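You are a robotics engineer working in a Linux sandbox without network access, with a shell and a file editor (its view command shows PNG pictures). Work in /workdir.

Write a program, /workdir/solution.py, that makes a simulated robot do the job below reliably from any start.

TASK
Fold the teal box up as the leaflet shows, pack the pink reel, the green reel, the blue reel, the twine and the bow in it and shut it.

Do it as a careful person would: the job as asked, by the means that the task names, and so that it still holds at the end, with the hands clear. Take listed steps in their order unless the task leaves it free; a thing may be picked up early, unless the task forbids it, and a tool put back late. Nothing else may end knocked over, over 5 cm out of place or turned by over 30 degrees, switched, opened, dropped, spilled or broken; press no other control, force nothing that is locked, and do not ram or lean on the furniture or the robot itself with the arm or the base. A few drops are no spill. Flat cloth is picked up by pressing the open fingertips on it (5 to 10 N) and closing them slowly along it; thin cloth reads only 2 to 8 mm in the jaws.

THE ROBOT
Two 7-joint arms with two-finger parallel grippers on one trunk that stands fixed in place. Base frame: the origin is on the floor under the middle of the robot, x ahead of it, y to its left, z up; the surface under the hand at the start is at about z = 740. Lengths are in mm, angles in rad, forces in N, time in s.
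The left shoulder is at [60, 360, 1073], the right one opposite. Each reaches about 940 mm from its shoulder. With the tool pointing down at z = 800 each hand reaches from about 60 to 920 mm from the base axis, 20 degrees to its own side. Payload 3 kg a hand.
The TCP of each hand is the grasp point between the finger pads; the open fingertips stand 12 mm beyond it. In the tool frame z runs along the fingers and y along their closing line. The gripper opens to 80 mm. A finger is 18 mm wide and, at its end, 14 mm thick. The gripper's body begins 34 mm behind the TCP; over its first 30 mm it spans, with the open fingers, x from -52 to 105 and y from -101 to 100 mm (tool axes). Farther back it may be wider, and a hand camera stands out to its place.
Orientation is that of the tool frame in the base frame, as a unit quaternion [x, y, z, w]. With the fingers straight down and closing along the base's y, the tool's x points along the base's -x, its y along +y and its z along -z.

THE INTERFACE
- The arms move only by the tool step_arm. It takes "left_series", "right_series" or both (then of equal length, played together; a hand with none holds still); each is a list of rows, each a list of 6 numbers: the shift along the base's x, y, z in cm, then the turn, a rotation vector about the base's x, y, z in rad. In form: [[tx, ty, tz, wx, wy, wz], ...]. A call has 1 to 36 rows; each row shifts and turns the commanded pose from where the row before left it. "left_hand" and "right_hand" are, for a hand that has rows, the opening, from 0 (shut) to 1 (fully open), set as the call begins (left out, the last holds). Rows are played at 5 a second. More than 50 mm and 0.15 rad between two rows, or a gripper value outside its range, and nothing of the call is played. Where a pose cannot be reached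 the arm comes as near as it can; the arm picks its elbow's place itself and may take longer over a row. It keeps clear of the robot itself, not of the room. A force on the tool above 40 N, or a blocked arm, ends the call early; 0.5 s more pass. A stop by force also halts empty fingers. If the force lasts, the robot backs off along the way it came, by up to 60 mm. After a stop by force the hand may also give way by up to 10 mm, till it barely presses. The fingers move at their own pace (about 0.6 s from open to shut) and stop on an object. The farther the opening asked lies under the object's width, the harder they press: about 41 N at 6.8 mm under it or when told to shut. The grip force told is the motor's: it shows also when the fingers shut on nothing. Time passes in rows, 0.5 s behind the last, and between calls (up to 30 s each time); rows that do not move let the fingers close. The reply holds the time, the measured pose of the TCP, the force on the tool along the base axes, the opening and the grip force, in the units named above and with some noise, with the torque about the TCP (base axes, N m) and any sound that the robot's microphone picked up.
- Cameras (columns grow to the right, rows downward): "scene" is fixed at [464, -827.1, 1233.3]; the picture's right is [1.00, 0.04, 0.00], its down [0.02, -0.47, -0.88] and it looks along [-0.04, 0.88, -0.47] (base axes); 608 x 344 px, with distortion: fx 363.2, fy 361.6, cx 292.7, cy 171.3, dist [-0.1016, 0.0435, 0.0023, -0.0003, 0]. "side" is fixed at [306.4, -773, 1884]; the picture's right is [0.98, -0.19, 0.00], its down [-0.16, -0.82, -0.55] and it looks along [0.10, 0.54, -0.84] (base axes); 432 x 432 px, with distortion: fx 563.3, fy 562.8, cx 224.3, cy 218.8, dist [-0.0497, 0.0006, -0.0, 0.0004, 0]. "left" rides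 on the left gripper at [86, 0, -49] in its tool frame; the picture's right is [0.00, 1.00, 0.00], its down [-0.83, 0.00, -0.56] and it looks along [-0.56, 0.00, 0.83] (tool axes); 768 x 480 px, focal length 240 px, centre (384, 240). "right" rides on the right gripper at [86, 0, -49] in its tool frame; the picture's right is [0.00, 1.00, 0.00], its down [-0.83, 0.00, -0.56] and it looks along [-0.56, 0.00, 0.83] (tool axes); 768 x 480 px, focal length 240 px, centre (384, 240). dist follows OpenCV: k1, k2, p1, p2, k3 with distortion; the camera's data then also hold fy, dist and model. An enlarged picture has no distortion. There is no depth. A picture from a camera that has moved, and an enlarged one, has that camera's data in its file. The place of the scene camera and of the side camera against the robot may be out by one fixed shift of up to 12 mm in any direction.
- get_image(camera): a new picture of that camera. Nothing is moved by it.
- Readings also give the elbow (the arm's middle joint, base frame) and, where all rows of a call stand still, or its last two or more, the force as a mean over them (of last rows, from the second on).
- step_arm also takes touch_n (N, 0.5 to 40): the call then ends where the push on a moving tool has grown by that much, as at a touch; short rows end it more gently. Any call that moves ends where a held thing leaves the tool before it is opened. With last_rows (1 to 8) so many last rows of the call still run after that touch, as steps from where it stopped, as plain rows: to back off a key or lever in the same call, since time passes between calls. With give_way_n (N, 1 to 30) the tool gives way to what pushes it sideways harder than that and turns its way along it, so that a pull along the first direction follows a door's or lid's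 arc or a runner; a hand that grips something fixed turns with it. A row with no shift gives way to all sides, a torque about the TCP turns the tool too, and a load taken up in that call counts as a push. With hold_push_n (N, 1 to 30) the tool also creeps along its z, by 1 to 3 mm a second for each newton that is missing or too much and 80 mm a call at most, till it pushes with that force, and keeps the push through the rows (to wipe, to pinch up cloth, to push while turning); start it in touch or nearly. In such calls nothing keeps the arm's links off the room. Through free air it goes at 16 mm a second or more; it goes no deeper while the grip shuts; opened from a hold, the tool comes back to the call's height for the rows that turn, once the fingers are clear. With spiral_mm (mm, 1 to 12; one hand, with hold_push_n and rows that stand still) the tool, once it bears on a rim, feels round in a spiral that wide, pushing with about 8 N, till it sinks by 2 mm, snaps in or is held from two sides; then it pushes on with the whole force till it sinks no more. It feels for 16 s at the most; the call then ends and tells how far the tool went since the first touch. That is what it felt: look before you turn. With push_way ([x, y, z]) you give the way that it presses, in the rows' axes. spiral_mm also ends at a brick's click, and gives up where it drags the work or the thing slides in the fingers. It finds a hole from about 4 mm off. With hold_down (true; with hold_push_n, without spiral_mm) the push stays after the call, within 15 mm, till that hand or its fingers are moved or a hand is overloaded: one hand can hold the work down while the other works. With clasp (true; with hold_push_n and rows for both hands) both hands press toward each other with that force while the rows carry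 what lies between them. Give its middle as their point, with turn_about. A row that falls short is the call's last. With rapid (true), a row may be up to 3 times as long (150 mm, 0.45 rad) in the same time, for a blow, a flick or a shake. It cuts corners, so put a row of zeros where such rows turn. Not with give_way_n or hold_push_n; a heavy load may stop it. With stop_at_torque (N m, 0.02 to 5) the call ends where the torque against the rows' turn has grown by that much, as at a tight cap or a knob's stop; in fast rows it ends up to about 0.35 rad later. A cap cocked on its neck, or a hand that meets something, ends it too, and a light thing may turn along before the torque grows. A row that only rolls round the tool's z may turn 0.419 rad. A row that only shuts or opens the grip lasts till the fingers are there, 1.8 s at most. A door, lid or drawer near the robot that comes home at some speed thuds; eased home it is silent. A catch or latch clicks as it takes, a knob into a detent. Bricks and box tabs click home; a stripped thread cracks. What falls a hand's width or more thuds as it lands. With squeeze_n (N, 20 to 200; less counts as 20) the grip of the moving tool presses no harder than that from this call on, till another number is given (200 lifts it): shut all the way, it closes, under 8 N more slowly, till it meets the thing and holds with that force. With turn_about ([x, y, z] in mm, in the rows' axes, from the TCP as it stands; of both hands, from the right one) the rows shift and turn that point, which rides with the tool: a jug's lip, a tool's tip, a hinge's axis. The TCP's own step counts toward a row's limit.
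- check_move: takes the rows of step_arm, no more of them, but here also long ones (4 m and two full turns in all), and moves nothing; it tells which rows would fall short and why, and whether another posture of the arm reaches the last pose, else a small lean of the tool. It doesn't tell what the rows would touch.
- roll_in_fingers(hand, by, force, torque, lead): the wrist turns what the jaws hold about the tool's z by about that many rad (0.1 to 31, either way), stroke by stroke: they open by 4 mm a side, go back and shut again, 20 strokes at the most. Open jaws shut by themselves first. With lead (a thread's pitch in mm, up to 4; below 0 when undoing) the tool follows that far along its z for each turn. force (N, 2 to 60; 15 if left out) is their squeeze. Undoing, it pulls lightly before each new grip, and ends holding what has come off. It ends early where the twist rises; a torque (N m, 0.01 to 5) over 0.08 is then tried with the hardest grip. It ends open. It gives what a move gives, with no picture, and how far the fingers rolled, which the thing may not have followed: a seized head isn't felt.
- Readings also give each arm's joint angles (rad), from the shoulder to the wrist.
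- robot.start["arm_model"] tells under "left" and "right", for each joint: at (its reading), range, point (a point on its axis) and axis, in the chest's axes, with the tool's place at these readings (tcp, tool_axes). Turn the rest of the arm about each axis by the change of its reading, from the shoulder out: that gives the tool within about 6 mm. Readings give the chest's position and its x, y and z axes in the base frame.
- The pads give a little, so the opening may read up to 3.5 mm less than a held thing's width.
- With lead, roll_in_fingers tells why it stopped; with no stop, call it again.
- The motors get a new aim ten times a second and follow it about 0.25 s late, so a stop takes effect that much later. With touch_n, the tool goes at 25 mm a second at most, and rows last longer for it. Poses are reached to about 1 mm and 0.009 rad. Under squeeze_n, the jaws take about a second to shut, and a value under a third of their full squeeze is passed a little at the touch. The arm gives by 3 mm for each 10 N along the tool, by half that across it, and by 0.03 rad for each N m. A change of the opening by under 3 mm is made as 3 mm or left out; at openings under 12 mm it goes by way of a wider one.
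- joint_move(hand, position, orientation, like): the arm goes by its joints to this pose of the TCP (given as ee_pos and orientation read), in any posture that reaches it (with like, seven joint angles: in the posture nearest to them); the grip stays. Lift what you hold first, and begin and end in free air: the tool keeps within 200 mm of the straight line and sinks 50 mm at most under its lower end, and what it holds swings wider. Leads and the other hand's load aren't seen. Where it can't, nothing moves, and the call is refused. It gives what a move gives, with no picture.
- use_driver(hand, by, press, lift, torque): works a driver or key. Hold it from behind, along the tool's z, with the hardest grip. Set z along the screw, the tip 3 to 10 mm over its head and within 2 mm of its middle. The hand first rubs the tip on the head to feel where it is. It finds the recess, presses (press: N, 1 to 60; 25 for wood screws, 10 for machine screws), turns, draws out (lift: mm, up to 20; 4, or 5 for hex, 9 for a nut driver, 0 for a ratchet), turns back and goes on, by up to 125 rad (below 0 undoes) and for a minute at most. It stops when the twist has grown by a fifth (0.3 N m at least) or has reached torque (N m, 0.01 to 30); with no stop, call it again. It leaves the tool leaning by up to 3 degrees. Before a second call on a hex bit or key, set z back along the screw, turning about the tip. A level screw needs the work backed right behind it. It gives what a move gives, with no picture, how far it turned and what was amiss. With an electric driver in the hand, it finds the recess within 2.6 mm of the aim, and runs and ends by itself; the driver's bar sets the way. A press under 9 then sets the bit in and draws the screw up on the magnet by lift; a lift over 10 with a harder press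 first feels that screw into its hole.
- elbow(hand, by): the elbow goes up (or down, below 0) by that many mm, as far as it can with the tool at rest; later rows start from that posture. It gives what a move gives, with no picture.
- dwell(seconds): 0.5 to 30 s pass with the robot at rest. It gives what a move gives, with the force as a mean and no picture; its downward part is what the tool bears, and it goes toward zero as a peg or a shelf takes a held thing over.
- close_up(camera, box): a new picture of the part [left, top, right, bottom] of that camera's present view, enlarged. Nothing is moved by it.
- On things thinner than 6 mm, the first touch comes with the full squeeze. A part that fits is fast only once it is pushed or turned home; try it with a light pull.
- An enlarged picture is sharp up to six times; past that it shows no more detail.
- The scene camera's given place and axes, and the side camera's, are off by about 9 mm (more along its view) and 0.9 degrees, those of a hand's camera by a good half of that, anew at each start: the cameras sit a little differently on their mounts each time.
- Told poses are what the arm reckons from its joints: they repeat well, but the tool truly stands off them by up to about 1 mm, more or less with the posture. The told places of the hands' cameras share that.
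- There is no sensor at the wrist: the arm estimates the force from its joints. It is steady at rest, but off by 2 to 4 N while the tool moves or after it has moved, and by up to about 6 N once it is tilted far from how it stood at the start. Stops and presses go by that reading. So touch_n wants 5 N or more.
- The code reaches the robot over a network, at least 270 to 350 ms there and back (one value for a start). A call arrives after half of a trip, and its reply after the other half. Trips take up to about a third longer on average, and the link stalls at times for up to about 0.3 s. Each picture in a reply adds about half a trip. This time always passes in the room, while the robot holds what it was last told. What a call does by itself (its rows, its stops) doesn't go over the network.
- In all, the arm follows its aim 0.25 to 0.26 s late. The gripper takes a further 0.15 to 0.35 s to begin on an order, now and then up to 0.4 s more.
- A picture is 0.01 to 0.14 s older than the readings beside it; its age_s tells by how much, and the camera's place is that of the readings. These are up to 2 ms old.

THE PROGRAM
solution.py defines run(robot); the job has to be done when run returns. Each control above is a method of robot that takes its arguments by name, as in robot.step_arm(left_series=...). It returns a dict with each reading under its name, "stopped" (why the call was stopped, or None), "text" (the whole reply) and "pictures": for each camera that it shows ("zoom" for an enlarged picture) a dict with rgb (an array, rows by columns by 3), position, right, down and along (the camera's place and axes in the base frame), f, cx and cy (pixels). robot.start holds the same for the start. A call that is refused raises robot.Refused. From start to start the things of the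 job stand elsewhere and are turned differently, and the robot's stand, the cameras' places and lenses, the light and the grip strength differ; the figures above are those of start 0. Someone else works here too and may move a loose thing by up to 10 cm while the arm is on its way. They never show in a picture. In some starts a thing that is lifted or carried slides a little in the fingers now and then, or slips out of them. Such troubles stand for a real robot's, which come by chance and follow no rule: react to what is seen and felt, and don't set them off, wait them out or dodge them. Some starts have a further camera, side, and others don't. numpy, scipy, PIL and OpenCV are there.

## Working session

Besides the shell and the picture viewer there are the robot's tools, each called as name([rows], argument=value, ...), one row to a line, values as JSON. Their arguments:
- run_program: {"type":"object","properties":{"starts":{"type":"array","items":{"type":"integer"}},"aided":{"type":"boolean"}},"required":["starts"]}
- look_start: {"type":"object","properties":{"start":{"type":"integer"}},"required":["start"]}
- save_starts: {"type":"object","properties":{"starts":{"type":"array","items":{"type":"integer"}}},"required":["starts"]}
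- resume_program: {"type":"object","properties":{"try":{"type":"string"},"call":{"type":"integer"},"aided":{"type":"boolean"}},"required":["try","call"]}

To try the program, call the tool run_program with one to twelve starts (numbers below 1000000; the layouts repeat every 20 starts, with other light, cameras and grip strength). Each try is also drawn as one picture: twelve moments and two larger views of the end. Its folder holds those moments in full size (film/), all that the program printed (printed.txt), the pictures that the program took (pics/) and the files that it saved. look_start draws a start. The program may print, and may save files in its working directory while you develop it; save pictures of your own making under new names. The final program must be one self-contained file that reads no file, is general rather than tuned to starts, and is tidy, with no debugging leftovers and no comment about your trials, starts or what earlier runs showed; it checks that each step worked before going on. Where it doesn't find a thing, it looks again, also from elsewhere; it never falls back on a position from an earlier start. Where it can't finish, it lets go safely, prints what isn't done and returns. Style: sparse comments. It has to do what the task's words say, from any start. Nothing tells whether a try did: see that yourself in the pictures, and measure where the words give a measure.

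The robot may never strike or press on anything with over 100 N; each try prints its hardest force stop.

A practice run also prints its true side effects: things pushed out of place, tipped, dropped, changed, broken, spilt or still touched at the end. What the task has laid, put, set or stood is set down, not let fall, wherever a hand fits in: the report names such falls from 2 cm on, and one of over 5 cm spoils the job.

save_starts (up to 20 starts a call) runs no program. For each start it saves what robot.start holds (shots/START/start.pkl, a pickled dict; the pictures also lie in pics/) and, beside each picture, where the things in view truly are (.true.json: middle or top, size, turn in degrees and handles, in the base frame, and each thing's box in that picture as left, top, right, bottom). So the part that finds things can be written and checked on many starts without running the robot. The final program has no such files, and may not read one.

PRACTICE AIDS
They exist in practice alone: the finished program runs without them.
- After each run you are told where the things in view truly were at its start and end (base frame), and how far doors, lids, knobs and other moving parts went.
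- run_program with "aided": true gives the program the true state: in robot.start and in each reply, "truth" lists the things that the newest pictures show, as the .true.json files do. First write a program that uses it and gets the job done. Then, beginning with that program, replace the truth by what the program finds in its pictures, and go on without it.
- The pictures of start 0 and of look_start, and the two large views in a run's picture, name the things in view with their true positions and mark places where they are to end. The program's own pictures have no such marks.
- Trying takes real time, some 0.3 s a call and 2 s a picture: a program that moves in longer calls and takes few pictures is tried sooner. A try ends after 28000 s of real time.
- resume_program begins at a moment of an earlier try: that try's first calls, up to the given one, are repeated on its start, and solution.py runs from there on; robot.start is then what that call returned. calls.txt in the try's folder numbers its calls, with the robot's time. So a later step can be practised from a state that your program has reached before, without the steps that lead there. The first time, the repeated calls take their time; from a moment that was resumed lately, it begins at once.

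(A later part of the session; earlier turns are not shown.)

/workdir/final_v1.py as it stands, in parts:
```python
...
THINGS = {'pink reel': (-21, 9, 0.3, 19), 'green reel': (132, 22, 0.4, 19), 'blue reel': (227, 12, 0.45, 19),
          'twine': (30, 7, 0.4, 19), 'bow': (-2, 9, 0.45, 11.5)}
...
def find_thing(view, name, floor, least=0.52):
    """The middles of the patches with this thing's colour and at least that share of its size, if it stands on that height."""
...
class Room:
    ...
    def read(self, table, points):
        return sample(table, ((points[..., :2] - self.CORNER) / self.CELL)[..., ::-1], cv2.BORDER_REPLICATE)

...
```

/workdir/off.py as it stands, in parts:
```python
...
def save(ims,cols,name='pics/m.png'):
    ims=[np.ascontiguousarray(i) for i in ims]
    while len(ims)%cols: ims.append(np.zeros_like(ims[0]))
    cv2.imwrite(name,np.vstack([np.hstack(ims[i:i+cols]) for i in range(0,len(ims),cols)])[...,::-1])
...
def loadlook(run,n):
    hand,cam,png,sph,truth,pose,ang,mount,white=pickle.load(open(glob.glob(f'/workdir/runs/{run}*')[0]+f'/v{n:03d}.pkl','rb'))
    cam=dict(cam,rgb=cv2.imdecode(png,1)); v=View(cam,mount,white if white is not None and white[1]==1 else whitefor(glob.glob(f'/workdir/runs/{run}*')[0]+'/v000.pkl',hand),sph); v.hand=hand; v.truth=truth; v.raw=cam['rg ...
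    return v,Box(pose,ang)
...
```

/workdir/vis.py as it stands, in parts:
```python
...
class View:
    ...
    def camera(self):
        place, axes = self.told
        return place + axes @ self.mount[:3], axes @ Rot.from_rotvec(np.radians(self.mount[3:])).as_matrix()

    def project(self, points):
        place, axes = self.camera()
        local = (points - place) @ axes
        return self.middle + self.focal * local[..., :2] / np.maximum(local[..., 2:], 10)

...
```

View /workdir/runs/089_start219/film.png

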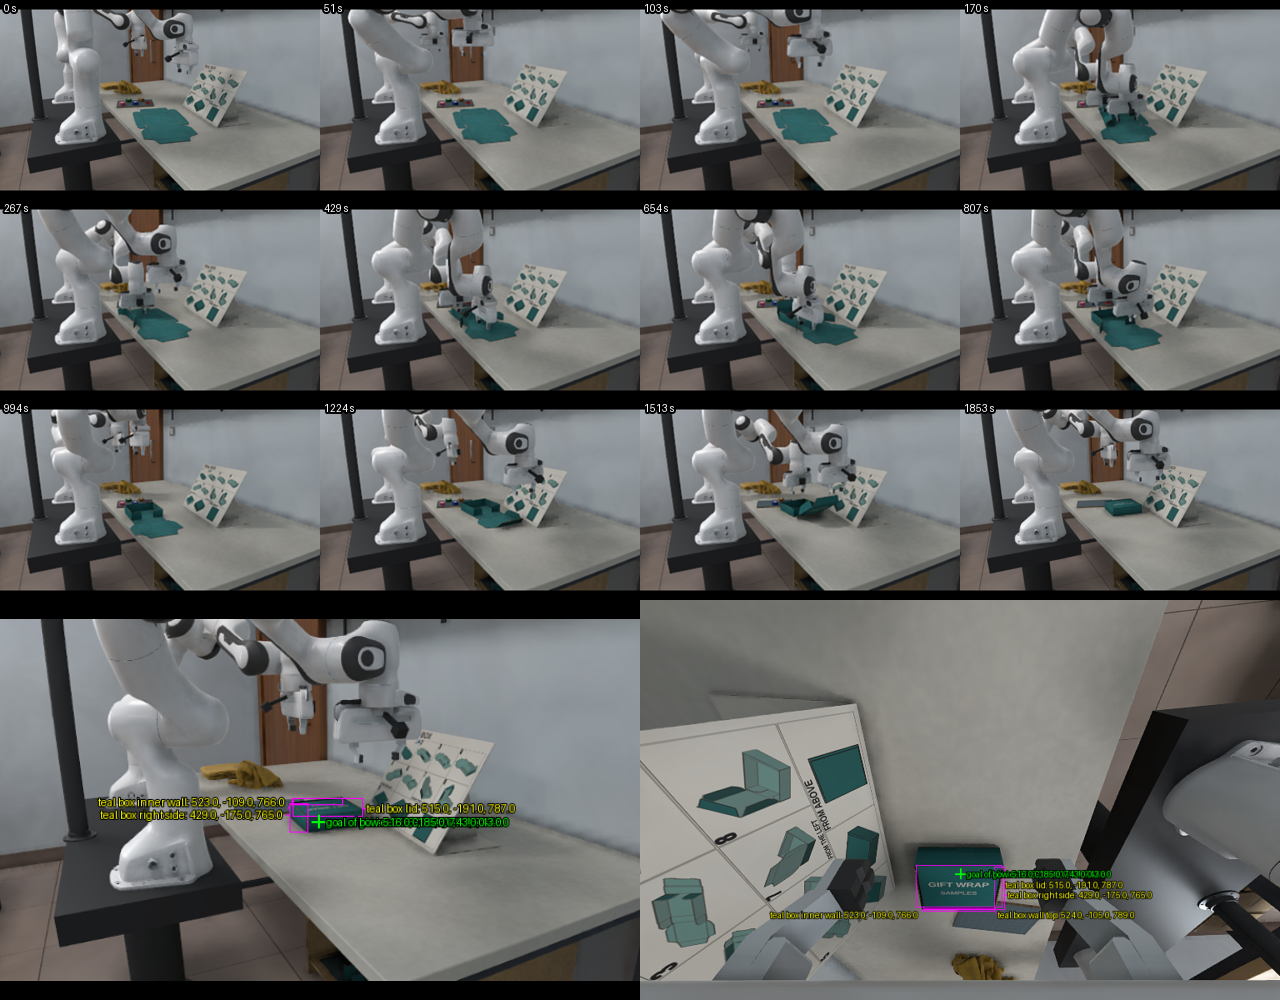

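run_program(starts=[300,1002,2005,3007,4008,5009,6011,7012])

```text
start 300: the program ran to its end; ended at 1455 s after 666 calls; force stops 0; side effects: none; picture: runs/090_start300/film.png
truly, at the start (base frame, mm): teal box middle [425.0, -58.0, 741.0], turned -162.0 degrees; pink reel middle [356.0, 350.0, 757.0], turned -168.0 degrees; teal box inside top [425.0, -59.0, 743.0], turned -162.0 degrees; green reel middle [443.0, 326.0, 757.0], turned -168.0 degrees; blue reel middle [373.0, 268.0, 757.0], turned -168.0 degrees; twine middle [460.0, 243.0, 757.0], turned -168.0 degrees; bow middle [391.0, 186.0, 757.0], turned -168.0 degrees; box leaflet middle [735.0, 32.0, 873.0], turned -72.0 degrees; teal box left side middle [529.0, -23.0, 741.0], turned to 0.0 degrees (shut 90.0, open 0.0); teal box left back ear middle [562.0, -123.0, 741.0], turned to 0.0 degrees (shut 90.0, open 0.0); yellow t-shirt middle [502.0, 609.0, 770.0], its own corners (two of the hem, then the upper outer ends) [[471.0, 596.0, 751.0], [496.0, 592.0, 741.0], [561.0, 524.0, 741.0], [478.0, 709.0, 742.0]], the middle of its top edge [547.0, 626.0, 742.0], 22% lying open; teal box left front ear middle [495.0, 79.0, 741.0], turned to -0.0 degrees (shut 90.0, open 0.0); gift wrap work board middle [412.0, 276.0, 744.0], turned -168.0 degrees; teal box left lid wing middle [585.0, -224.0, 741.0], turned to 0.0 degrees (shut 90.0, open 0.0); teal box back wall middle [458.0, -158.0, 741.0], turned to -0.0 degrees (shut 90.0, open 0.0); teal box front wall middle [392.0, 42.0, 741.0], turned to -0.0 degrees (shut 90.0, open 0.0)
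truly, at the end (base frame, mm): teal box middle [518.0, -107.0, 741.0], turned -173.0 degrees; pink reel middle [492.0, -162.0, 752.0], turned -167.0 degrees; teal box inside top [518.0, -109.0, 743.0], turned -173.0 degrees; green reel middle [557.0, -147.0, 752.0], turned -167.0 degrees; blue reel middle [465.0, -103.0, 752.0], turned -153.0 degrees; twine middle [567.0, -89.0, 752.0], turned -168.0 degrees; bow middle [511.0, -67.0, 752.0], turned -167.0 degrees; teal box wall top middle [508.0, -29.0, 789.0], turned to 81.8 degrees (shut 90.0, open 0.0); teal box right front ear middle [451.0, -36.0, 765.0], turned to 89.6 degrees (shut 90.0, open 0.0); teal box lid middle [519.0, -114.0, 786.0], turned to 94.2 degrees (shut 90.0, open 0.0); teal box inner wall middle [508.0, -33.0, 766.0], turned to 97.2 degrees (shut 90.0, open 0.0); teal box front wall middle [507.0, -26.0, 765.0], turned to 89.4 degrees (shut 90.0, open 0.0); teal box lid flap middle [509.0, -37.0, 765.0], turned to 85.5 degrees (shut 90.0, open 0.0); teal box right lid wing middle [438.0, -122.0, 768.0], turned to 92.8 degrees (shut 90.0, open 0.0); teal box right side middle [432.0, -118.0, 765.0], turned to 89.5 degrees (shut 90.0, open 0.0); teal box left front ear middle [565.0, -22.0, 765.0], turned to 89.6 degrees (shut 90.0, open 0.0)
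truly, parts that move: teal box left side turns from 90 (shut) to 0 (open) degrees: 0 at the start, 0 to 157.8 on the way, 88.8 at the end; teal box left back ear turns from 90 (shut) to 0 (open) degrees: 0 at the start, -64.7 to 171.8 on the way, 89.6 at the end; teal box left front ear turns from 90 (shut) to 0 (open) degrees: -0 at the start, -64.8 to 169.3 on the way, 89.6 at the end; teal box left lid wing turns from 90 (shut) to 0 (open) degrees: 0 at the start, 0 to 172 on the way, 94 at the end; teal box back wall turns from 90 (shut) to 0 (open) degrees: -0 at the start, -2.2 to 90.6 on the way, 87.4 at the end; teal box front wall turns from 90 (shut) to 0 (open) degrees: -0 at the start, -0 to 90.8 on the way, 89.4 at the end; teal box right back ear turns from 90 (shut) to 0 (open) degrees: 0 at the start, -70.2 to 170.4 on the way, 89.6 at the end; teal box right lid wing turns from 90 (shut) to 0 (open) degrees: 0 at the start, 0 to 172 on the way, 92.8 at the end
The box is folded, packed and shut.

start 1002: the program ran to its end; ended at 1391 s after 615 calls; force stops 0; side effects: none; picture: runs/090_start1002/film.png
truly, at the start (base frame, mm): teal box middle [528.0, -179.0, 741.0], turned 178.0 degrees; pink reel middle [709.0, 117.0, 757.0], turned 62.0 degrees; teal box inside top [528.0, -181.0, 743.0], turned 178.0 degrees; green reel middle [635.0, 66.0, 757.0], turned 62.0 degrees; blue reel middle [635.0, 157.0, 757.0], turned 62.0 degrees; twine middle [561.0, 106.0, 757.0], turned 62.0 degrees; bow middle [561.0, 196.0, 757.0], turned 62.0 degrees; teal box left side middle [638.0, -183.0, 741.0], turned to 0.0 degrees (shut 90.0, open 0.0); teal box left back ear middle [634.0, -288.0, 741.0], turned to 0.0 degrees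 (shut 90.0, open 0.0); teal box left front ear middle [642.0, -76.0, 741.0], turned to -0.0 degrees (shut 90.0, open 0.0); teal box back wall middle [524.0, -284.0, 741.0], turned to -0.0 degrees (shut 90.0, open 0.0); yellow t-shirt middle [601.0, 409.0, 770.0], its own corners (two of the hem, then the upper outer ends) [[571.0, 397.0, 751.0], [596.0, 392.0, 741.0], [661.0, 324.0, 741.0], [578.0, 510.0, 742.0]], the middle of its top edge [647.0, 427.0, 742.0], 22% lying open; gift wrap work board middle [617.0, 121.0, 744.0], turned 62.0 degrees; teal box front wall middle [532.0, -74.0, 741.0], turned to -0.0 degrees (shut 90.0, open 0.0); teal box wall top middle [533.0, -47.0, 741.0], turned to -0.0 degrees (shut 90.0, open 0.0); teal box left lid wing middle [621.0, -391.0, 741.0], turned to 0.0 degrees (shut 90.0, open 0.0)
truly, at the end (base frame, mm): teal box middle [545.0, -105.0, 741.0], turned -180.0 degrees; pink reel middle [512.0, -152.0, 752.0], turned 46.0 degrees; teal box inside top [545.0, -107.0, 743.0], turned -180.0 degrees; green reel middle [577.0, -157.0, 752.0], turned 62.0 degrees; blue reel middle [493.0, -95.0, 752.0], turned 62.0 degrees; twine middle [597.0, -94.0, 752.0], turned 62.0 degrees; bow middle [546.0, -65.0, 752.0], turned 62.0 degrees; teal box wall top middle [545.0, -26.0, 789.0], turned to 81.8 degrees (shut 90.0, open 0.0); teal box right front ear middle [488.0, -27.0, 765.0], turned to 89.6 degrees (shut 90.0, open 0.0); teal box lid middle [545.0, -112.0, 786.0], turned to 94.6 degrees (shut 90.0, open 0.0); teal box inner wall middle [545.0, -30.0, 766.0], turned to 97.2 degrees (shut 90.0, open 0.0); teal box front wall middle [545.0, -23.0, 765.0], turned to 89.4 degrees (shut 90.0, open 0.0); teal box lid flap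 middle [545.0, -35.0, 764.0], turned to 85.1 degrees (shut 90.0, open 0.0); teal box right lid wing middle [464.0, -110.0, 768.0], turned to 93.4 degrees (shut 90.0, open 0.0); teal box right side middle [458.0, -105.0, 765.0], turned to 89.5 degrees (shut 90.0, open 0.0); teal box left front ear middle [602.0, -26.0, 765.0], turned to 89.6 degrees (shut 90.0, open 0.0)
truly, parts that move: teal box left side turns from 90 (shut) to 0 (open) degrees: 0 at the start, 0 to 155.1 on the way, 88.8 at the end; teal box left back ear turns from 90 (shut) to 0 (open) degrees: 0 at the start, -56 to 171.1 on the way, 89.7 at the end; teal box left front ear turns from 90 (shut) to 0 (open) degrees: -0 at the start, -56 to 170.7 on the way, 89.6 at the end; teal box back wall turns from 90 (shut) to 0 (open) degrees: -0 at the start, -1.6 to 90.7 on the way, 87.5 at the end; teal box front wall turns from 90 (shut) to 0 (open) degrees: -0 at the start, -0 to 90.8 on the way, 89.4 at the end; teal box wall top turns from 90 (shut) to 0 (open) degrees: -0 at the start, -0 to 98.3 on the way, 81.8 at the end; teal box left lid wing turns from 90 (shut) to 0 (open) degrees: 0 at the start, 0 to 172 on the way, 94 at the end; teal box inner wall turns from 90 (shut) to 0 (open) degrees: 0 at the start, 0 to 106.3 on the way, 97.2 at the end
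The box is folded, packed and shut.

start 2005: the program ran to its end; ended at 1525 s after 692 calls; force stops 0; side effects: none; picture: runs/090_start2005/film.png
truly, at the start (base frame, mm): teal box middle [437.0, 6.0, 741.0], turned 177.0 degrees; pink reel middle [480.0, 345.0, 757.0], turned -138.0 degrees; teal box inside top [437.0, 4.0, 743.0], turned 177.0 degrees; green reel middle [568.0, 368.0, 757.0], turned -138.0 degrees; blue reel middle [536.0, 283.0, 757.0], turned -138.0 degrees; twine middle [624.0, 306.0, 757.0], turned -138.0 degrees; bow middle [593.0, 221.0, 757.0], turned -138.0 degrees; teal box left side middle [547.0, 0.0, 741.0], turned to 0.0 degrees (shut 90.0, open 0.0); teal box left back ear middle [541.0, -104.0, 741.0], turned to 0.0 degrees (shut 90.0, open 0.0); box leaflet middle [716.0, -120.0, 873.0], turned -96.0 degrees; teal box back wall middle [431.0, -99.0, 741.0], turned to -0.0 degrees (shut 90.0, open 0.0); teal box left front ear middle [552.0, 107.0, 741.0], turned to -0.0 degrees (shut 90.0, open 0.0); teal box front wall middle [442.0, 111.0, 741.0], turned to -0.0 degrees (shut 90.0, open 0.0); teal box wall top middle [444.0, 138.0, 741.0], turned to -0.0 degrees (shut 90.0, open 0.0); teal box left lid wing middle [526.0, -207.0, 741.0], turned to 0.0 degrees (shut 90.0, open 0.0); teal box right side middle [327.0, 11.0, 741.0], turned to 0.0 degrees (shut 90.0, open 0.0)
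truly, at the end (base frame, mm): teal box middle [490.0, 75.0, 741.0], turned -178.0 degrees; pink reel middle [458.0, 28.0, 752.0], turned -123.0 degrees; teal box inside top [490.0, 74.0, 743.0], turned -178.0 degrees; green reel middle [522.0, 27.0, 752.0], turned -137.0 degrees; blue reel middle [437.0, 85.0, 752.0], turned -138.0 degrees; twine middle [542.0, 88.0, 752.0], turned -137.0 degrees; bow middle [488.0, 116.0, 752.0], turned -137.0 degrees; teal box wall top middle [487.0, 154.0, 789.0], turned to 82.2 degrees (shut 90.0, open 0.0); teal box right front ear middle [430.0, 152.0, 765.0], turned to 89.6 degrees (shut 90.0, open 0.0); teal box lid middle [491.0, 68.0, 787.0], turned to 93.9 degrees (shut 90.0, open 0.0); teal box inner wall middle [487.0, 150.0, 766.0], turned to 96.8 degrees (shut 90.0, open 0.0); teal box lid flap middle [488.0, 145.0, 766.0], turned to 85.8 degrees (shut 90.0, open 0.0); teal box front wall middle [487.0, 157.0, 765.0], turned to 89.4 degrees (shut 90.0, open 0.0); teal box right lid wing middle [410.0, 68.0, 769.0], turned to 93.3 degrees (shut 90.0, open 0.0); teal box right side middle [404.0, 72.0, 765.0], turned to 89.4 degrees (shut 90.0, open 0.0); teal box left front ear middle [545.0, 156.0, 765.0], turned to 89.6 degrees (shut 90.0, open 0.0)
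truly, parts that move: teal box left side turns from 90 (shut) to 0 (open) degrees: 0 at the start, 0 to 159.1 on the way, 88.8 at the end; teal box left back ear turns from 90 (shut) to 0 (open) degrees: 0 at the start, -70.8 to 171.1 on the way, 89.6 at the end; teal box back wall turns from 90 (shut) to 0 (open) degrees: -0 at the start, -1.4 to 90.6 on the way, 87.4 at the end; teal box left front ear turns from 90 (shut) to 0 (open) degrees: -0 at the start, -70.8 to 169.9 on the way, 89.6 at the end; teal box front wall turns from 90 (shut) to 0 (open) degrees: -0 at the start, -0 to 90.8 on the way, 89.4 at the end; teal box wall top turns from 90 (shut) to 0 (open) degrees: -0 at the start, -0 to 98.3 on the way, 82.2 at the end; teal box left lid wing turns from 90 (shut) to 0 (open) degrees: 0 at the start, 0 to 172 on the way, 95 at the end; teal box right side turns from 90 (shut) to 0 (open) degrees: 0 at the start, 0 to 159.7 on the way, 89.4 at the end
The box is folded, packed and shut.

start 3007: the program ran to its end; ended at 1353 s after 593 calls; force stops 0; side effects: none; picture: runs/090_start3007/film.png
truly, at the start (base frame, mm): teal box middle [539.0, -32.0, 741.0], turned -163.0 degrees; pink reel middle [584.0, 337.0, 757.0], turned -158.0 degrees; teal box inside top [540.0, -33.0, 743.0], turned -163.0 degrees; green reel middle [674.0, 328.0, 757.0], turned -158.0 degrees; blue reel middle [616.0, 259.0, 757.0], turned -158.0 degrees; twine middle [706.0, 251.0, 757.0], turned -158.0 degrees; bow middle [648.0, 181.0, 757.0], turned -158.0 degrees; teal box right side middle [434.0, -65.0, 741.0], turned to 0.0 degrees (shut 90.0, open 0.0); teal box front wall middle [508.0, 69.0, 741.0], turned to -0.0 degrees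 (shut 90.0, open 0.0); teal box right front ear middle [402.0, 38.0, 741.0], turned to -0.0 degrees (shut 90.0, open 0.0); teal box right back ear middle [466.0, -165.0, 741.0], turned to 0.0 degrees (shut 90.0, open 0.0); teal box back wall middle [571.0, -132.0, 741.0], turned to -0.0 degrees (shut 90.0, open 0.0); teal box wall top middle [500.0, 94.0, 741.0], turned to -0.0 degrees (shut 90.0, open 0.0); teal box inner wall middle [492.0, 119.0, 741.0], turned to 0.0 degrees (shut 90.0, open 0.0); teal box left side middle [645.0, 1.0, 741.0], turned to 0.0 degrees (shut 90.0, open 0.0); teal box left front ear middle [612.0, 104.0, 741.0], turned to -0.0 degrees (shut 90.0, open 0.0)
truly, at the end (base frame, mm): teal box middle [534.0, -79.0, 741.0], turned -175.0 degrees; pink reel middle [506.0, -131.0, 752.0], turned 141.0 degrees; teal box inside top [534.0, -81.0, 743.0], turned -175.0 degrees; green reel middle [570.0, -127.0, 752.0], turned 172.0 degrees; blue reel middle [481.0, -74.0, 752.0], turned -158.0 degrees; twine middle [586.0, -64.0, 752.0], turned -158.0 degrees; bow middle [532.0, -40.0, 752.0], turned -158.0 degrees; teal box wall top middle [527.0, -1.0, 789.0], turned to 82.4 degrees (shut 90.0, open 0.0); teal box right front ear middle [470.0, -6.0, 765.0], turned to 89.6 degrees (shut 90.0, open 0.0); teal box lid middle [535.0, -86.0, 787.0], turned to 93.9 degrees (shut 90.0, open 0.0); teal box inner wall middle [528.0, -5.0, 766.0], turned to 96.6 degrees (shut 90.0, open 0.0); teal box lid flap middle [528.0, -9.0, 766.0], turned to 85.8 degrees (shut 90.0, open 0.0); teal box front wall middle [527.0, 2.0, 765.0], turned to 89.4 degrees (shut 90.0, open 0.0); teal box right lid wing middle [454.0, -91.0, 769.0], turned to 92.5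 degrees (shut 90.0, open 0.0); teal box right side middle [448.0, -87.0, 765.0], turned to 89.4 degrees (shut 90.0, open 0.0); teal box left front ear middle [585.0, 4.0, 765.0], turned to 89.6 degrees (shut 90.0, open 0.0)
truly, parts that move: teal box right side turns from 90 (shut) to 0 (open) degrees: 0 at the start, 0 to 158.7 on the way, 89.4 at the end; teal box front wall turns from 90 (shut) to 0 (open) degrees: -0 at the start, -0 to 90.8 on the way, 89.4 at the end; teal box right front ear turns from 90 (shut) to 0 (open) degrees: -0 at the start, -69.6 to 169.6 on the way, 89.6 at the end; teal box right back ear turns from 90 (shut) to 0 (open) degrees: 0 at the start, -69.6 to 170.9 on the way, 89.6 at the end; teal box back wall turns from 90 (shut) to 0 (open) degrees: -0 at the start, -0.9 to 90.6 on the way, 87.4 at the end; teal box wall top turns from 90 (shut) to 0 (open) degrees: -0 at the start, -0 to 98.7 on the way, 82.4 at the end; teal box inner wall turns from 90 (shut) to 0 (open) degrees: 0 at the start, -1.3 to 106.3 on the way, 96.6 at the end; teal box left side turns from 90 (shut) to 0 (open) degrees: 0 at the start, 0 to 151.2 on the way, 88.8 at the end
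The box is folded, packed and shut.

start 4008: the program ran to its end; ended at 1493 s after 671 calls; force stops 0; side effects: none; picture: runs/090_start4008/film.png
truly, at the start (base frame, mm): teal box middle [421.0, -28.0, 741.0], turned -175.0 degrees; pink reel middle [501.0, 297.0, 757.0], turned 95.0 degrees; teal box inside top [421.0, -29.0, 743.0], turned -175.0 degrees; green reel middle [466.0, 214.0, 757.0], turned 95.0 degrees; blue reel middle [417.0, 290.0, 757.0], turned 95.0 degrees; twine middle [383.0, 206.0, 757.0], turned 95.0 degrees; bow middle [334.0, 282.0, 757.0], turned 95.0 degrees; yellow t-shirt middle [502.0, 609.0, 770.0], its own corners (two of the hem, then the upper outer ends) [[471.0, 596.0, 751.0], [496.0, 592.0, 741.0], [561.0, 524.0, 741.0], [478.0, 709.0, 742.0]], the middle of its top edge [547.0, 626.0, 742.0], 22% lying open; teal box left side middle [530.0, -19.0, 741.0], turned to 0.0 degrees (shut 90.0, open 0.0); gift wrap work board middle [421.0, 250.0, 744.0], turned 95.0 degrees; teal box left back ear middle [539.0, -123.0, 741.0], turned to 0.0 degrees (shut 90.0, open 0.0); teal box back wall middle [429.0, -133.0, 741.0], turned to -0.0 degrees (shut 90.0, open 0.0); teal box left front ear middle [521.0, 88.0, 741.0], turned to -0.0 degrees (shut 90.0, open 0.0); teal box front wall middle [412.0, 77.0, 741.0], turned to -0.0 degrees (shut 90.0, open 0.0); teal box wall top middle [410.0, 104.0, 741.0], turned to -0.0 degrees (shut 90.0, open 0.0); teal box right side middle [311.0, -37.0, 741.0], turned to 0.0 degrees (shut 90.0, open 0.0)
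truly, at the end (base frame, mm): teal box middle [486.0, 66.0, 741.0], turned -179.0 degrees; pink reel middle [454.0, 16.0, 752.0], turned 125.0 degrees; teal box inside top [487.0, 64.0, 743.0], turned -179.0 degrees; green reel middle [519.0, 13.0, 752.0], turned 64.0 degrees; blue reel middle [433.0, 75.0, 752.0], turned 95.0 degrees; twine middle [538.0, 75.0, 752.0], turned 95.0 degrees; bow middle [489.0, 105.0, 752.0], turned 95.0 degrees; teal box wall top middle [486.0, 144.0, 789.0], turned to 82.7 degrees (shut 90.0, open 0.0); teal box right front ear middle [428.0, 144.0, 765.0], turned to 89.6 degrees (shut 90.0, open 0.0); teal box lid middle [487.0, 59.0, 786.0], turned to 94.6 degrees (shut 90.0, open 0.0); teal box inner wall middle [486.0, 140.0, 766.0], turned to 96.3 degrees (shut 90.0, open 0.0); teal box front wall middle [486.0, 147.0, 765.0], turned to 89.4 degrees (shut 90.0, open 0.0); teal box lid flap middle [486.0, 136.0, 764.0], turned to 85.1 degrees (shut 90.0, open 0.0); teal box right lid wing middle [406.0, 60.0, 768.0], turned to 93.2 degrees (shut 90.0, open 0.0); teal box right side middle [400.0, 65.0, 765.0], turned to 89.5 degrees (shut 90.0, open 0.0); teal box left front ear middle [543.0, 145.0, 765.0], turned to 89.6 degrees (shut 90.0, open 0.0)
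truly, parts that move: teal box left side turns from 90 (shut) to 0 (open) degrees: 0 at the start, 0 to 159.1 on the way, 88.8 at the end; teal box left back ear turns from 90 (shut) to 0 (open) degrees: 0 at the start, -70.5 to 171.1 on the way, 89.6 at the end; teal box back wall turns from 90 (shut) to 0 (open) degrees: -0 at the start, -0.2 to 90.6 on the way, 87.5 at the end; teal box left front ear turns from 90 (shut) to 0 (open) degrees: -0 at the start, -70.5 to 171.1 on the way, 89.6 at the end; teal box front wall turns from 90 (shut) to 0 (open) degrees: -0 at the start, -0.1 to 90.8 on the way, 89.4 at the end; teal box wall top turns from 90 (shut) to 0 (open) degrees: -0 at the start, -0 to 98.2 on the way, 82.7 at the end; teal box right side turns from 90 (shut) to 0 (open) degrees: 0 at the start, 0 to 159.5 on the way, 89.5 at the end; teal box inner wall turns from 90 (shut) to 0 (open) degrees: 0 at the start, 0 to 105.5 on the way, 96.3 at the end
The box is folded, packed and shut.

start 5009: the program ran to its end; ended at 1429 s after 643 calls; force stops 0; side effects: none; picture: runs/090_start5009/film.png
truly, at the start (base frame, mm): teal box middle [642.0, -219.0, 741.0], turned 156.0 degrees; pink reel middle [649.0, 257.0, 757.0], turned 102.0 degrees; teal box inside top [641.0, -221.0, 743.0], turned 156.0 degrees; green reel middle [625.0, 170.0, 757.0], turned 102.0 degrees; blue reel middle [567.0, 239.0, 757.0], turned 102.0 degrees; twine middle [543.0, 152.0, 757.0], turned 102.0 degrees; bow middle [485.0, 221.0, 757.0], turned 102.0 degrees; teal box right side middle [542.0, -174.0, 741.0], turned to 0.0 degrees (shut 90.0, open 0.0); teal box back wall middle [598.0, -315.0, 741.0], turned to -0.0 degrees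 (shut 90.0, open 0.0); teal box right back ear middle [499.0, -269.0, 741.0], turned to 0.0 degrees (shut 90.0, open 0.0); teal box front wall middle [686.0, -123.0, 741.0], turned to -0.0 degrees (shut 90.0, open 0.0); teal box left side middle [742.0, -265.0, 741.0], turned to 0.0 degrees (shut 90.0, open 0.0); teal box right front ear middle [586.0, -76.0, 741.0], turned to -0.0 degrees (shut 90.0, open 0.0); teal box wall top middle [697.0, -99.0, 741.0], turned to -0.0 degrees (shut 90.0, open 0.0); teal box left back ear middle [699.0, -360.0, 741.0], turned to 0.0 degrees (shut 90.0, open 0.0); gift wrap work board middle [575.0, 200.0, 744.0], turned 102.0 degrees
truly, at the end (base frame, mm): teal box middle [563.0, -92.0, 741.0], turned -180.0 degrees; pink reel middle [531.0, -139.0, 752.0], turned 132.0 degrees; green reel middle [594.0, -143.0, 752.0], turned 118.0 degrees; blue reel middle [511.0, -82.0, 752.0], turned 102.0 degrees; twine middle [616.0, -81.0, 752.0], turned 102.0 degrees; bow middle [562.0, -53.0, 752.0], turned 100.0 degrees; teal box wall top middle [562.0, -14.0, 789.0], turned to 82.1 degrees (shut 90.0, open 0.0); teal box lid middle [563.0, -99.0, 787.0], turned to 93.9 degrees (shut 90.0, open 0.0); teal box inner wall middle [562.0, -17.0, 766.0], turned to 96.9 degrees (shut 90.0, open 0.0); teal box lid flap middle [562.0, -22.0, 766.0], turned to 85.8 degrees (shut 90.0, open 0.0); teal box front wall middle [562.0, -10.0, 765.0], turned to 89.4 degrees (shut 90.0, open 0.0); teal box right lid wing middle [482.0, -97.0, 769.0], turned to 92.9 degrees (shut 90.0, open 0.0); teal box right side middle [476.0, -93.0, 765.0], turned to 89.4 degrees (shut 90.0, open 0.0); teal box left front ear middle [620.0, -13.0, 765.0],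 turned to 89.6 degrees (shut 90.0, open 0.0); teal box right back ear middle [503.0, -171.0, 765.0], turned to 89.6 degrees (shut 90.0, open 0.0); teal box left lid wing middle [644.0, -96.0, 769.0], turned to 93.7 degrees (shut 90.0, open 0.0)
truly, parts that move: teal box right side turns from 90 (shut) to 0 (open) degrees: 0 at the start, 0 to 158.7 on the way, 89.4 at the end; teal box back wall turns from 90 (shut) to 0 (open) degrees: -0 at the start, -1.6 to 90.6 on the way, 87.4 at the end; teal box right back ear turns from 90 (shut) to 0 (open) degrees: 0 at the start, -69.5 to 171.7 on the way, 89.6 at the end; teal box front wall turns from 90 (shut) to 0 (open) degrees: -0 at the start, -0 to 90.9 on the way, 89.4 at the end; teal box left side turns from 90 (shut) to 0 (open) degrees: 0 at the start, 0 to 150.2 on the way, 88.8 at the end; teal box right front ear turns from 90 (shut) to 0 (open) degrees: -0 at the start, -69.6 to 171.1 on the way, 89.6 at the end; teal box wall top turns from 90 (shut) to 0 (open) degrees: -0 at the start, -0 to 98.5 on the way, 82.1 at the end; teal box left back ear turns from 90 (shut) to 0 (open) degrees: 0 at the start, -38.9 to 171.3 on the way, 89.6 at the end
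The box is folded, packed and shut.

start 6011: the program ran to its end; ended at 1484 s after 644 calls; force stops 0; side effects: none; picture: runs/090_start6011/film.png
truly, at the start (base frame, mm): teal box middle [591.0, -224.0, 741.0], turned 178.0 degrees; pink reel middle [423.0, 232.0, 757.0], turned -162.0 degrees; teal box inside top [590.0, -226.0, 743.0], turned 178.0 degrees; green reel middle [512.0, 216.0, 757.0], turned -162.0 degrees; blue reel middle [449.0, 152.0, 757.0], turned -162.0 degrees; twine middle [538.0, 136.0, 757.0], turned -162.0 degrees; bow middle [475.0, 72.0, 757.0], turned -162.0 degrees; teal box left side middle [701.0, -227.0, 741.0], turned to 0.0 degrees (shut 90.0, open 0.0); teal box left back ear middle [697.0, -332.0, 741.0], turned to 0.0 degrees (shut 90.0, open 0.0); teal box back wall middle [588.0, -330.0, 741.0], turned to -0.0 degrees (shut 90.0, open 0.0); teal box left front ear middle [704.0, -120.0, 741.0], turned to -0.0 degrees (shut 90.0, open 0.0); teal box front wall middle [594.0, -119.0, 741.0], turned to -0.0 degrees (shut 90.0, open 0.0); teal box wall top middle [594.0, -92.0, 741.0], turned to -0.0 degrees (shut 90.0, open 0.0); box leaflet middle [902.0, -181.0, 873.0], turned -98.0 degrees; teal box right side middle [480.0, -221.0, 741.0], turned to 0.0 degrees (shut 90.0, open 0.0); teal box inner wall middle [595.0, -66.0, 741.0], turned to 0.0 degrees (shut 90.0, open 0.0)
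truly, at the end (base frame, mm): teal box middle [510.0, -124.0, 741.0], turned -174.0 degrees; pink reel middle [483.0, -178.0, 752.0], turned -177.0 degrees; teal box inside top [510.0, -125.0, 743.0], turned -174.0 degrees; green reel middle [548.0, -170.0, 752.0], turned -165.0 degrees; blue reel middle [458.0, -117.0, 752.0], turned -162.0 degrees; twine middle [563.0, -107.0, 752.0], turned -162.0 degrees; bow middle [506.0, -84.0, 752.0], turned -162.0 degrees; teal box wall top middle [502.0, -46.0, 789.0], turned to 83.3 degrees (shut 90.0, open 0.0); teal box right front ear middle [445.0, -51.0, 765.0], turned to 89.6 degrees (shut 90.0, open 0.0); teal box lid middle [511.0, -131.0, 787.0], turned to 93.9 degrees (shut 90.0, open 0.0); teal box inner wall middle [503.0, -49.0, 766.0], turned to 95.8 degrees (shut 90.0, open 0.0); teal box lid flap middle [503.0, -54.0, 766.0], turned to 85.7 degrees (shut 90.0, open 0.0); teal box front wall middle [502.0, -42.0, 765.0], turned to 89.4 degrees (shut 90.0, open 0.0); teal box right lid wing middle [430.0, -136.0, 769.0], turned to 92.9 degrees (shut 90.0, open 0.0); teal box right side middle [424.0, -132.0, 765.0], turned to 89.4 degrees (shut 90.0, open 0.0); teal box left front ear middle [560.0, -40.0, 765.0], turned to 89.6 degrees (shut 90.0, open 0.0)
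truly, parts that move: teal box left side turns from 90 (shut) to 0 (open) degrees: 0 at the start, 0 to 157.3 on the way, 88.9 at the end; teal box left back ear turns from 90 (shut) to 0 (open) degrees: 0 at the start, -63.5 to 171.7 on the way, 89.6 at the end; teal box back wall turns from 90 (shut) to 0 (open) degrees: -0 at the start, -1.6 to 90.6 on the way, 87.4 at the end; teal box left front ear turns from 90 (shut) to 0 (open) degrees: -0 at the start, -63.6 to 169.6 on the way, 89.6 at the end; teal box front wall turns from 90 (shut) to 0 (open) degrees: -0 at the start, -0 to 90.8 on the way, 89.4 at the end; teal box wall top turns from 90 (shut) to 0 (open) degrees: -0 at the start, -0 to 98.2 on the way, 83.3 at the end; teal box right side turns from 90 (shut) to 0 (open) degrees: 0 at the start, 0 to 157.9 on the way, 89.4 at the end; teal box inner wall turns from 90 (shut) to 0 (open) degrees: 0 at the start, 0 to 105 on the way, 95.8 at the end
The box is folded, packed and shut.

start 7012: the program ran to its end; ended at 1605 s after 734 calls; force stops 0; side effects: none; picture: runs/090_start7012/film.png
truly, at the start (base frame, mm): teal box middle [465.0, -273.0, 741.0], turned -168.0 degrees; pink reel middle [545.0, 33.0, 757.0], turned -50.0 degrees; teal box inside top [466.0, -275.0, 743.0], turned -168.0 degrees; green reel middle [527.0, 121.0, 757.0], turned -50.0 degrees; blue reel middle [610.0, 86.0, 757.0], turned -50.0 degrees; twine middle [592.0, 175.0, 757.0], turned -50.0 degrees; bow middle [675.0, 140.0, 757.0], turned -50.0 degrees; box leaflet middle [773.0, -290.0, 873.0], turned -97.0 degrees; teal box left side middle [573.0, -250.0, 741.0], turned to 0.0 degrees (shut 90.0, open 0.0); teal box left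 back ear middle [595.0, -352.0, 741.0], turned to 0.0 degrees (shut 90.0, open 0.0); teal box back wall middle [488.0, -376.0, 741.0], turned to -0.0 degrees (shut 90.0, open 0.0); teal box left front ear middle [550.0, -145.0, 741.0], turned to -0.0 degrees (shut 90.0, open 0.0); teal box left lid wing middle [607.0, -456.0, 741.0], turned to 0.0 degrees (shut 90.0, open 0.0); teal box front wall middle [443.0, -170.0, 741.0], turned to -0.0 degrees (shut 90.0, open 0.0); teal box lid middle [509.0, -474.0, 741.0], turned to 0.0 degrees (shut 90.0, open 0.0); gift wrap work board middle [585.0, 117.0, 744.0], turned -50.0 degrees
truly, at the end (base frame, mm): teal box middle [539.0, -145.0, 741.0], turned -178.0 degrees; pink reel middle [509.0, -195.0, 752.0], turned -50.0 degrees; teal box inside top [539.0, -147.0, 743.0], turned -178.0 degrees; green reel middle [571.0, -196.0, 752.0], turned -50.0 degrees; blue reel middle [487.0, -137.0, 752.0], turned -50.0 degrees; twine middle [591.0, -134.0, 752.0], turned -50.0 degrees; bow middle [535.0, -107.0, 752.0], turned -50.0 degrees; teal box wall top middle [536.0, -67.0, 789.0], turned to 82.1 degrees (shut 90.0, open 0.0); teal box right front ear middle [478.0, -69.0, 765.0], turned to 89.6 degrees (shut 90.0, open 0.0); teal box lid middle [539.0, -152.0, 786.0], turned to 94.3 degrees (shut 90.0, open 0.0); teal box inner wall middle [536.0, -70.0, 766.0], turned to 96.9 degrees (shut 90.0, open 0.0); teal box front wall middle [535.0, -63.0, 765.0], turned to 89.4 degrees (shut 90.0, open 0.0); teal box lid flap middle [536.0, -75.0, 765.0], turned to 85.4 degrees (shut 90.0, open 0.0); teal box right lid wing middle [458.0, -153.0, 768.0], turned to 93.3 degrees (shut 90.0, open 0.0); teal box right side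 middle [452.0, -148.0, 765.0], turned to 89.5 degrees (shut 90.0, open 0.0); teal box left front ear middle [593.0, -64.0, 765.0], turned to 89.6 degrees (shut 90.0, open 0.0)
truly, parts that move: teal box left side turns from 90 (shut) to 0 (open) degrees: 0 at the start, 0 to 159.3 on the way, 88.8 at the end; teal box left back ear turns from 90 (shut) to 0 (open) degrees: 0 at the start, -71.2 to 172 on the way, 89.6 at the end; teal box back wall turns from 90 (shut) to 0 (open) degrees: -0 at the start, -1.7 to 90.6 on the way, 87.5 at the end; teal box left front ear turns from 90 (shut) to 0 (open) degrees: -0 at the start, -71.2 to 171.1 on the way, 89.6 at the end; teal box left lid wing turns from 90 (shut) to 0 (open) degrees: 0 at the start, 0 to 172 on the way, 94.3 at the end; teal box front wall turns from 90 (shut) to 0 (open) degrees: -0 at the start, -0 to 90.8 on the way, 89.4 at the end; teal box lid turns from 90 (shut) to 0 (open) degrees: 0 at the start, 0 to 94.3 on the way, 94.3 at the end; teal box wall top turns from 90 (shut) to 0 (open) degrees: -0 at the start, -0 to 98.1 on the way, 82.1 at the end
The box is folded, packed and shut.
```

```bash
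cd /workdir; python3 - <<'E'
import glob,cv2,numpy as np
ims=[]
for d in sorted(glob.glob('runs/089_*')+glob.glob('runs/090_*')):
    f=sorted(glob.glob(d+'/pics/*.png'),key=lambda p:int(p.split('/')[-1].split('_')[0]))[-1]
    im=cv2.imread(f)[40:400,110:590]; im=cv2.resize(np.clip(im*1.25,0,255).astype(np.uint8),(300,225)); cv2.putText(im,d.split('start')[1],(4,18),0,.6,(0,255,255),2); ims.append(im)
ims.append(ims[0]*0)
cv2.imwrite('pics/m.png',np.vstack([np.hstack(ims[i:i+5]) for i in (0,5,10)]))
E
cat > t25.py <<'E'
exec(open('off.py').read())
from multiprocessing import Pool
def one(a):
    run,n=a; v,b=loadlook(run,n); T={t['name']:t for t in v.truth or []}
    inside=[k for k in THINGS if k in T and T[k]['centre'][2]<754]
    if not inside or 'teal box' not in T: return []
    c=np.array(T['teal box']['centre']); out=[]
    for name in THINGS:
        for least in (0.33,0.22,0.12):
            bad=[p for p in find_thing(v,name,3,least) if np.linalg.norm(p[:2]-c[:2])<95 and (name not in T or np.linalg.norm(p[:2]-T[name]['centre'][:2])>28)]
            if bad: out.append((run,n,name,least,[k for k in inside if np.linalg.norm(bad[0][:2]-T[k]['centre'][:2])<30])); break
    return out or [None]
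if __name__=='__main__':
    jobs=[(d[5:],int(f[-7:-4])) for d in sorted(glob.glob('runs/085_*')+glob.glob('runs/079_*')+glob.glob('runs/075_*')) for f in sorted(glob.glob(d+'/v0*.pkl'))[-30:]]
    with Pool(2) as p: res=sum(p.map(one,jobs),[])
    print(len(res)); bad=[r for r in res if r]
    from collections import Counter
    print(Counter((r[2],r[3],tuple(r[4])) for r in bad)); print([r[:3] for r in bad if r[3]>0.3][:12])
E
OMP_NUM_THREADS=1 timeout 550 python3 t25.py
```

```text
532
Counter({('pink reel', 0.12, ()): 16, ('green reel', 0.22, ()): 14, ('green reel', 0.12, ()): 9, ('pink reel', 0.12, ('pink reel',)): 9, ('blue reel', 0.12, ()): 6, ('pink reel', 0.22, ()): 6, ('green reel', 0.33, ()): 5, ('blue reel', 0.33, ()): 5, ('blue reel', 0.22, ()): 3, ('bow', 0.12, ('pink reel',)): 3, ('bow', 0.12, ('twine',)): 2, ('bow', 0.12, ()): 2, ('bow', 0.12, ('pink reel', 'green reel')): 2, ('bow', 0.22, ()): 2, ('green reel', 0.22, ('green reel',)): 2, ('twine', 0.12, ()): 2, ('pink reel', 0.22, ('green reel',)): 1, ('pink reel', 0.33, ()): 1, ('twine', 0.22, ()): 1, ('bow', 0.33, ()): 1, ('pink reel', 0.22, ('pink reel',)): 1, ('bow', 0.33, ('blue reel',)): 1, ('blue reel', 0.33, ('blue reel',)): 1, ('green reel', 0.12, ('green reel',)): 1})
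[('075_start100', 76, 'green reel'), ('075_start100', 79, 'green reel'), ('075_start100', 80, 'pink reel'), ('075_start105', 64, 'green reel'), ('075_start105', 77, 'bow'), ('075_start108', 75, 'bow'), ('075_start108', 76, 'blue reel'), ('075_start113', 72, 'green reel'), ('079_start128', 65, 'blue reel'), ('079_start131', 61, 'blue reel'), ('079_start134', 60, 'blue reel'), ('079_start135', 69, 'blue reel')]
```

View /workdir/pics/m.png

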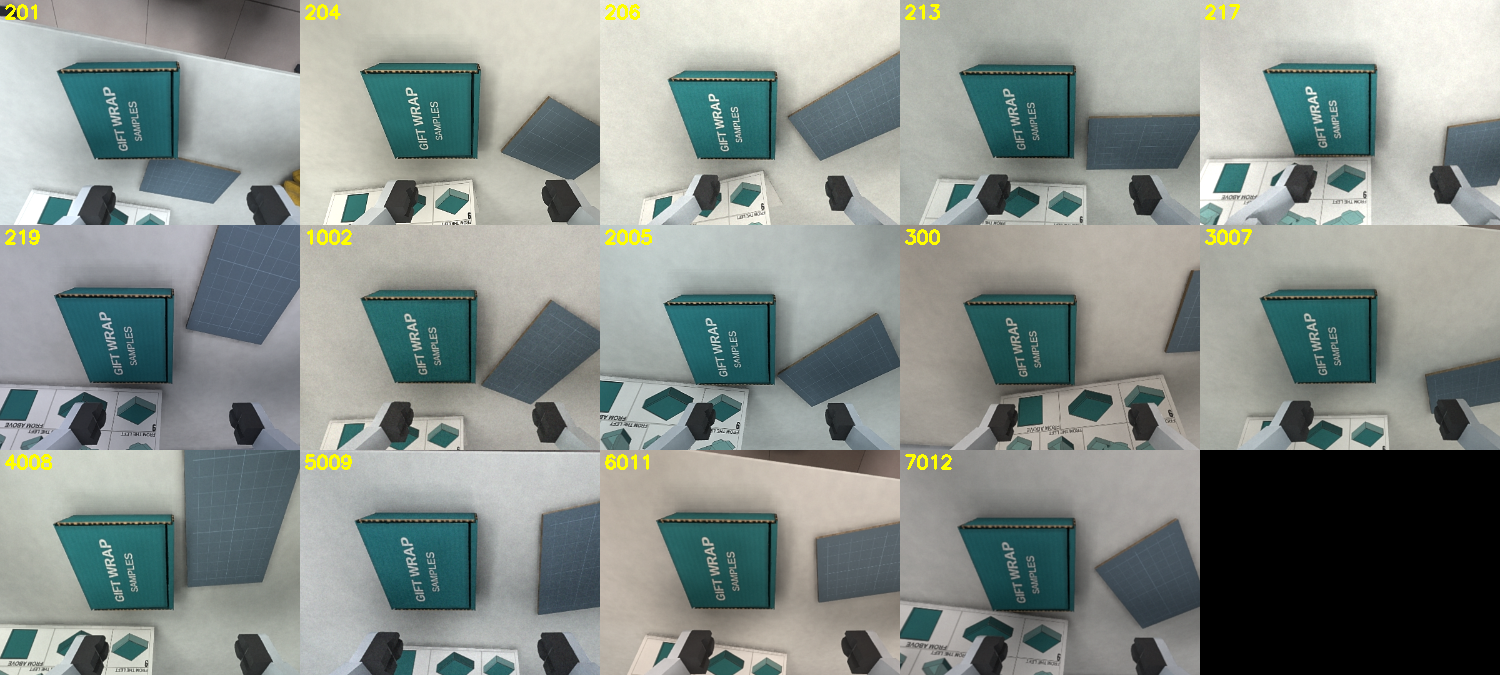

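```bash
cd /workdir && cat > t23.py <<'E'
exec(open('off.py').read())
ims=[]
for run,n,name in [('075_start100', 76, 'green reel'), ('075_start100', 80, 'pink reel'), ('075_start105', 64, 'green reel'), ('075_start105', 77, 'bow'), ('075_start113', 72, 'green reel'), ('079_start128', 65, 'blue reel'), ('079_start131', 61, 'blue reel'), ('079_start135', 69, 'blue reel'),('075_start108',75,'bow')]:
    v,b=loadlook(run,n); im=np.clip(v.raw*1.6,0,255).astype(np.uint8)
    for p in find_thing(v,name,3,0.33): cv2.circle(im,tuple(np.round(v.project(p)).astype(int).tolist()),16,(255,255,0),3)
    cv2.putText(im,f'{run[-3:]} {n} {name} z{v.camera()[0][2]-740:.0f}',(8,465),0,1,(255,255,0),2); ims.append(cv2.resize(im,(448,280)))
save(ims,3)
E
python3 t23.py
```

```text
(no output)
```

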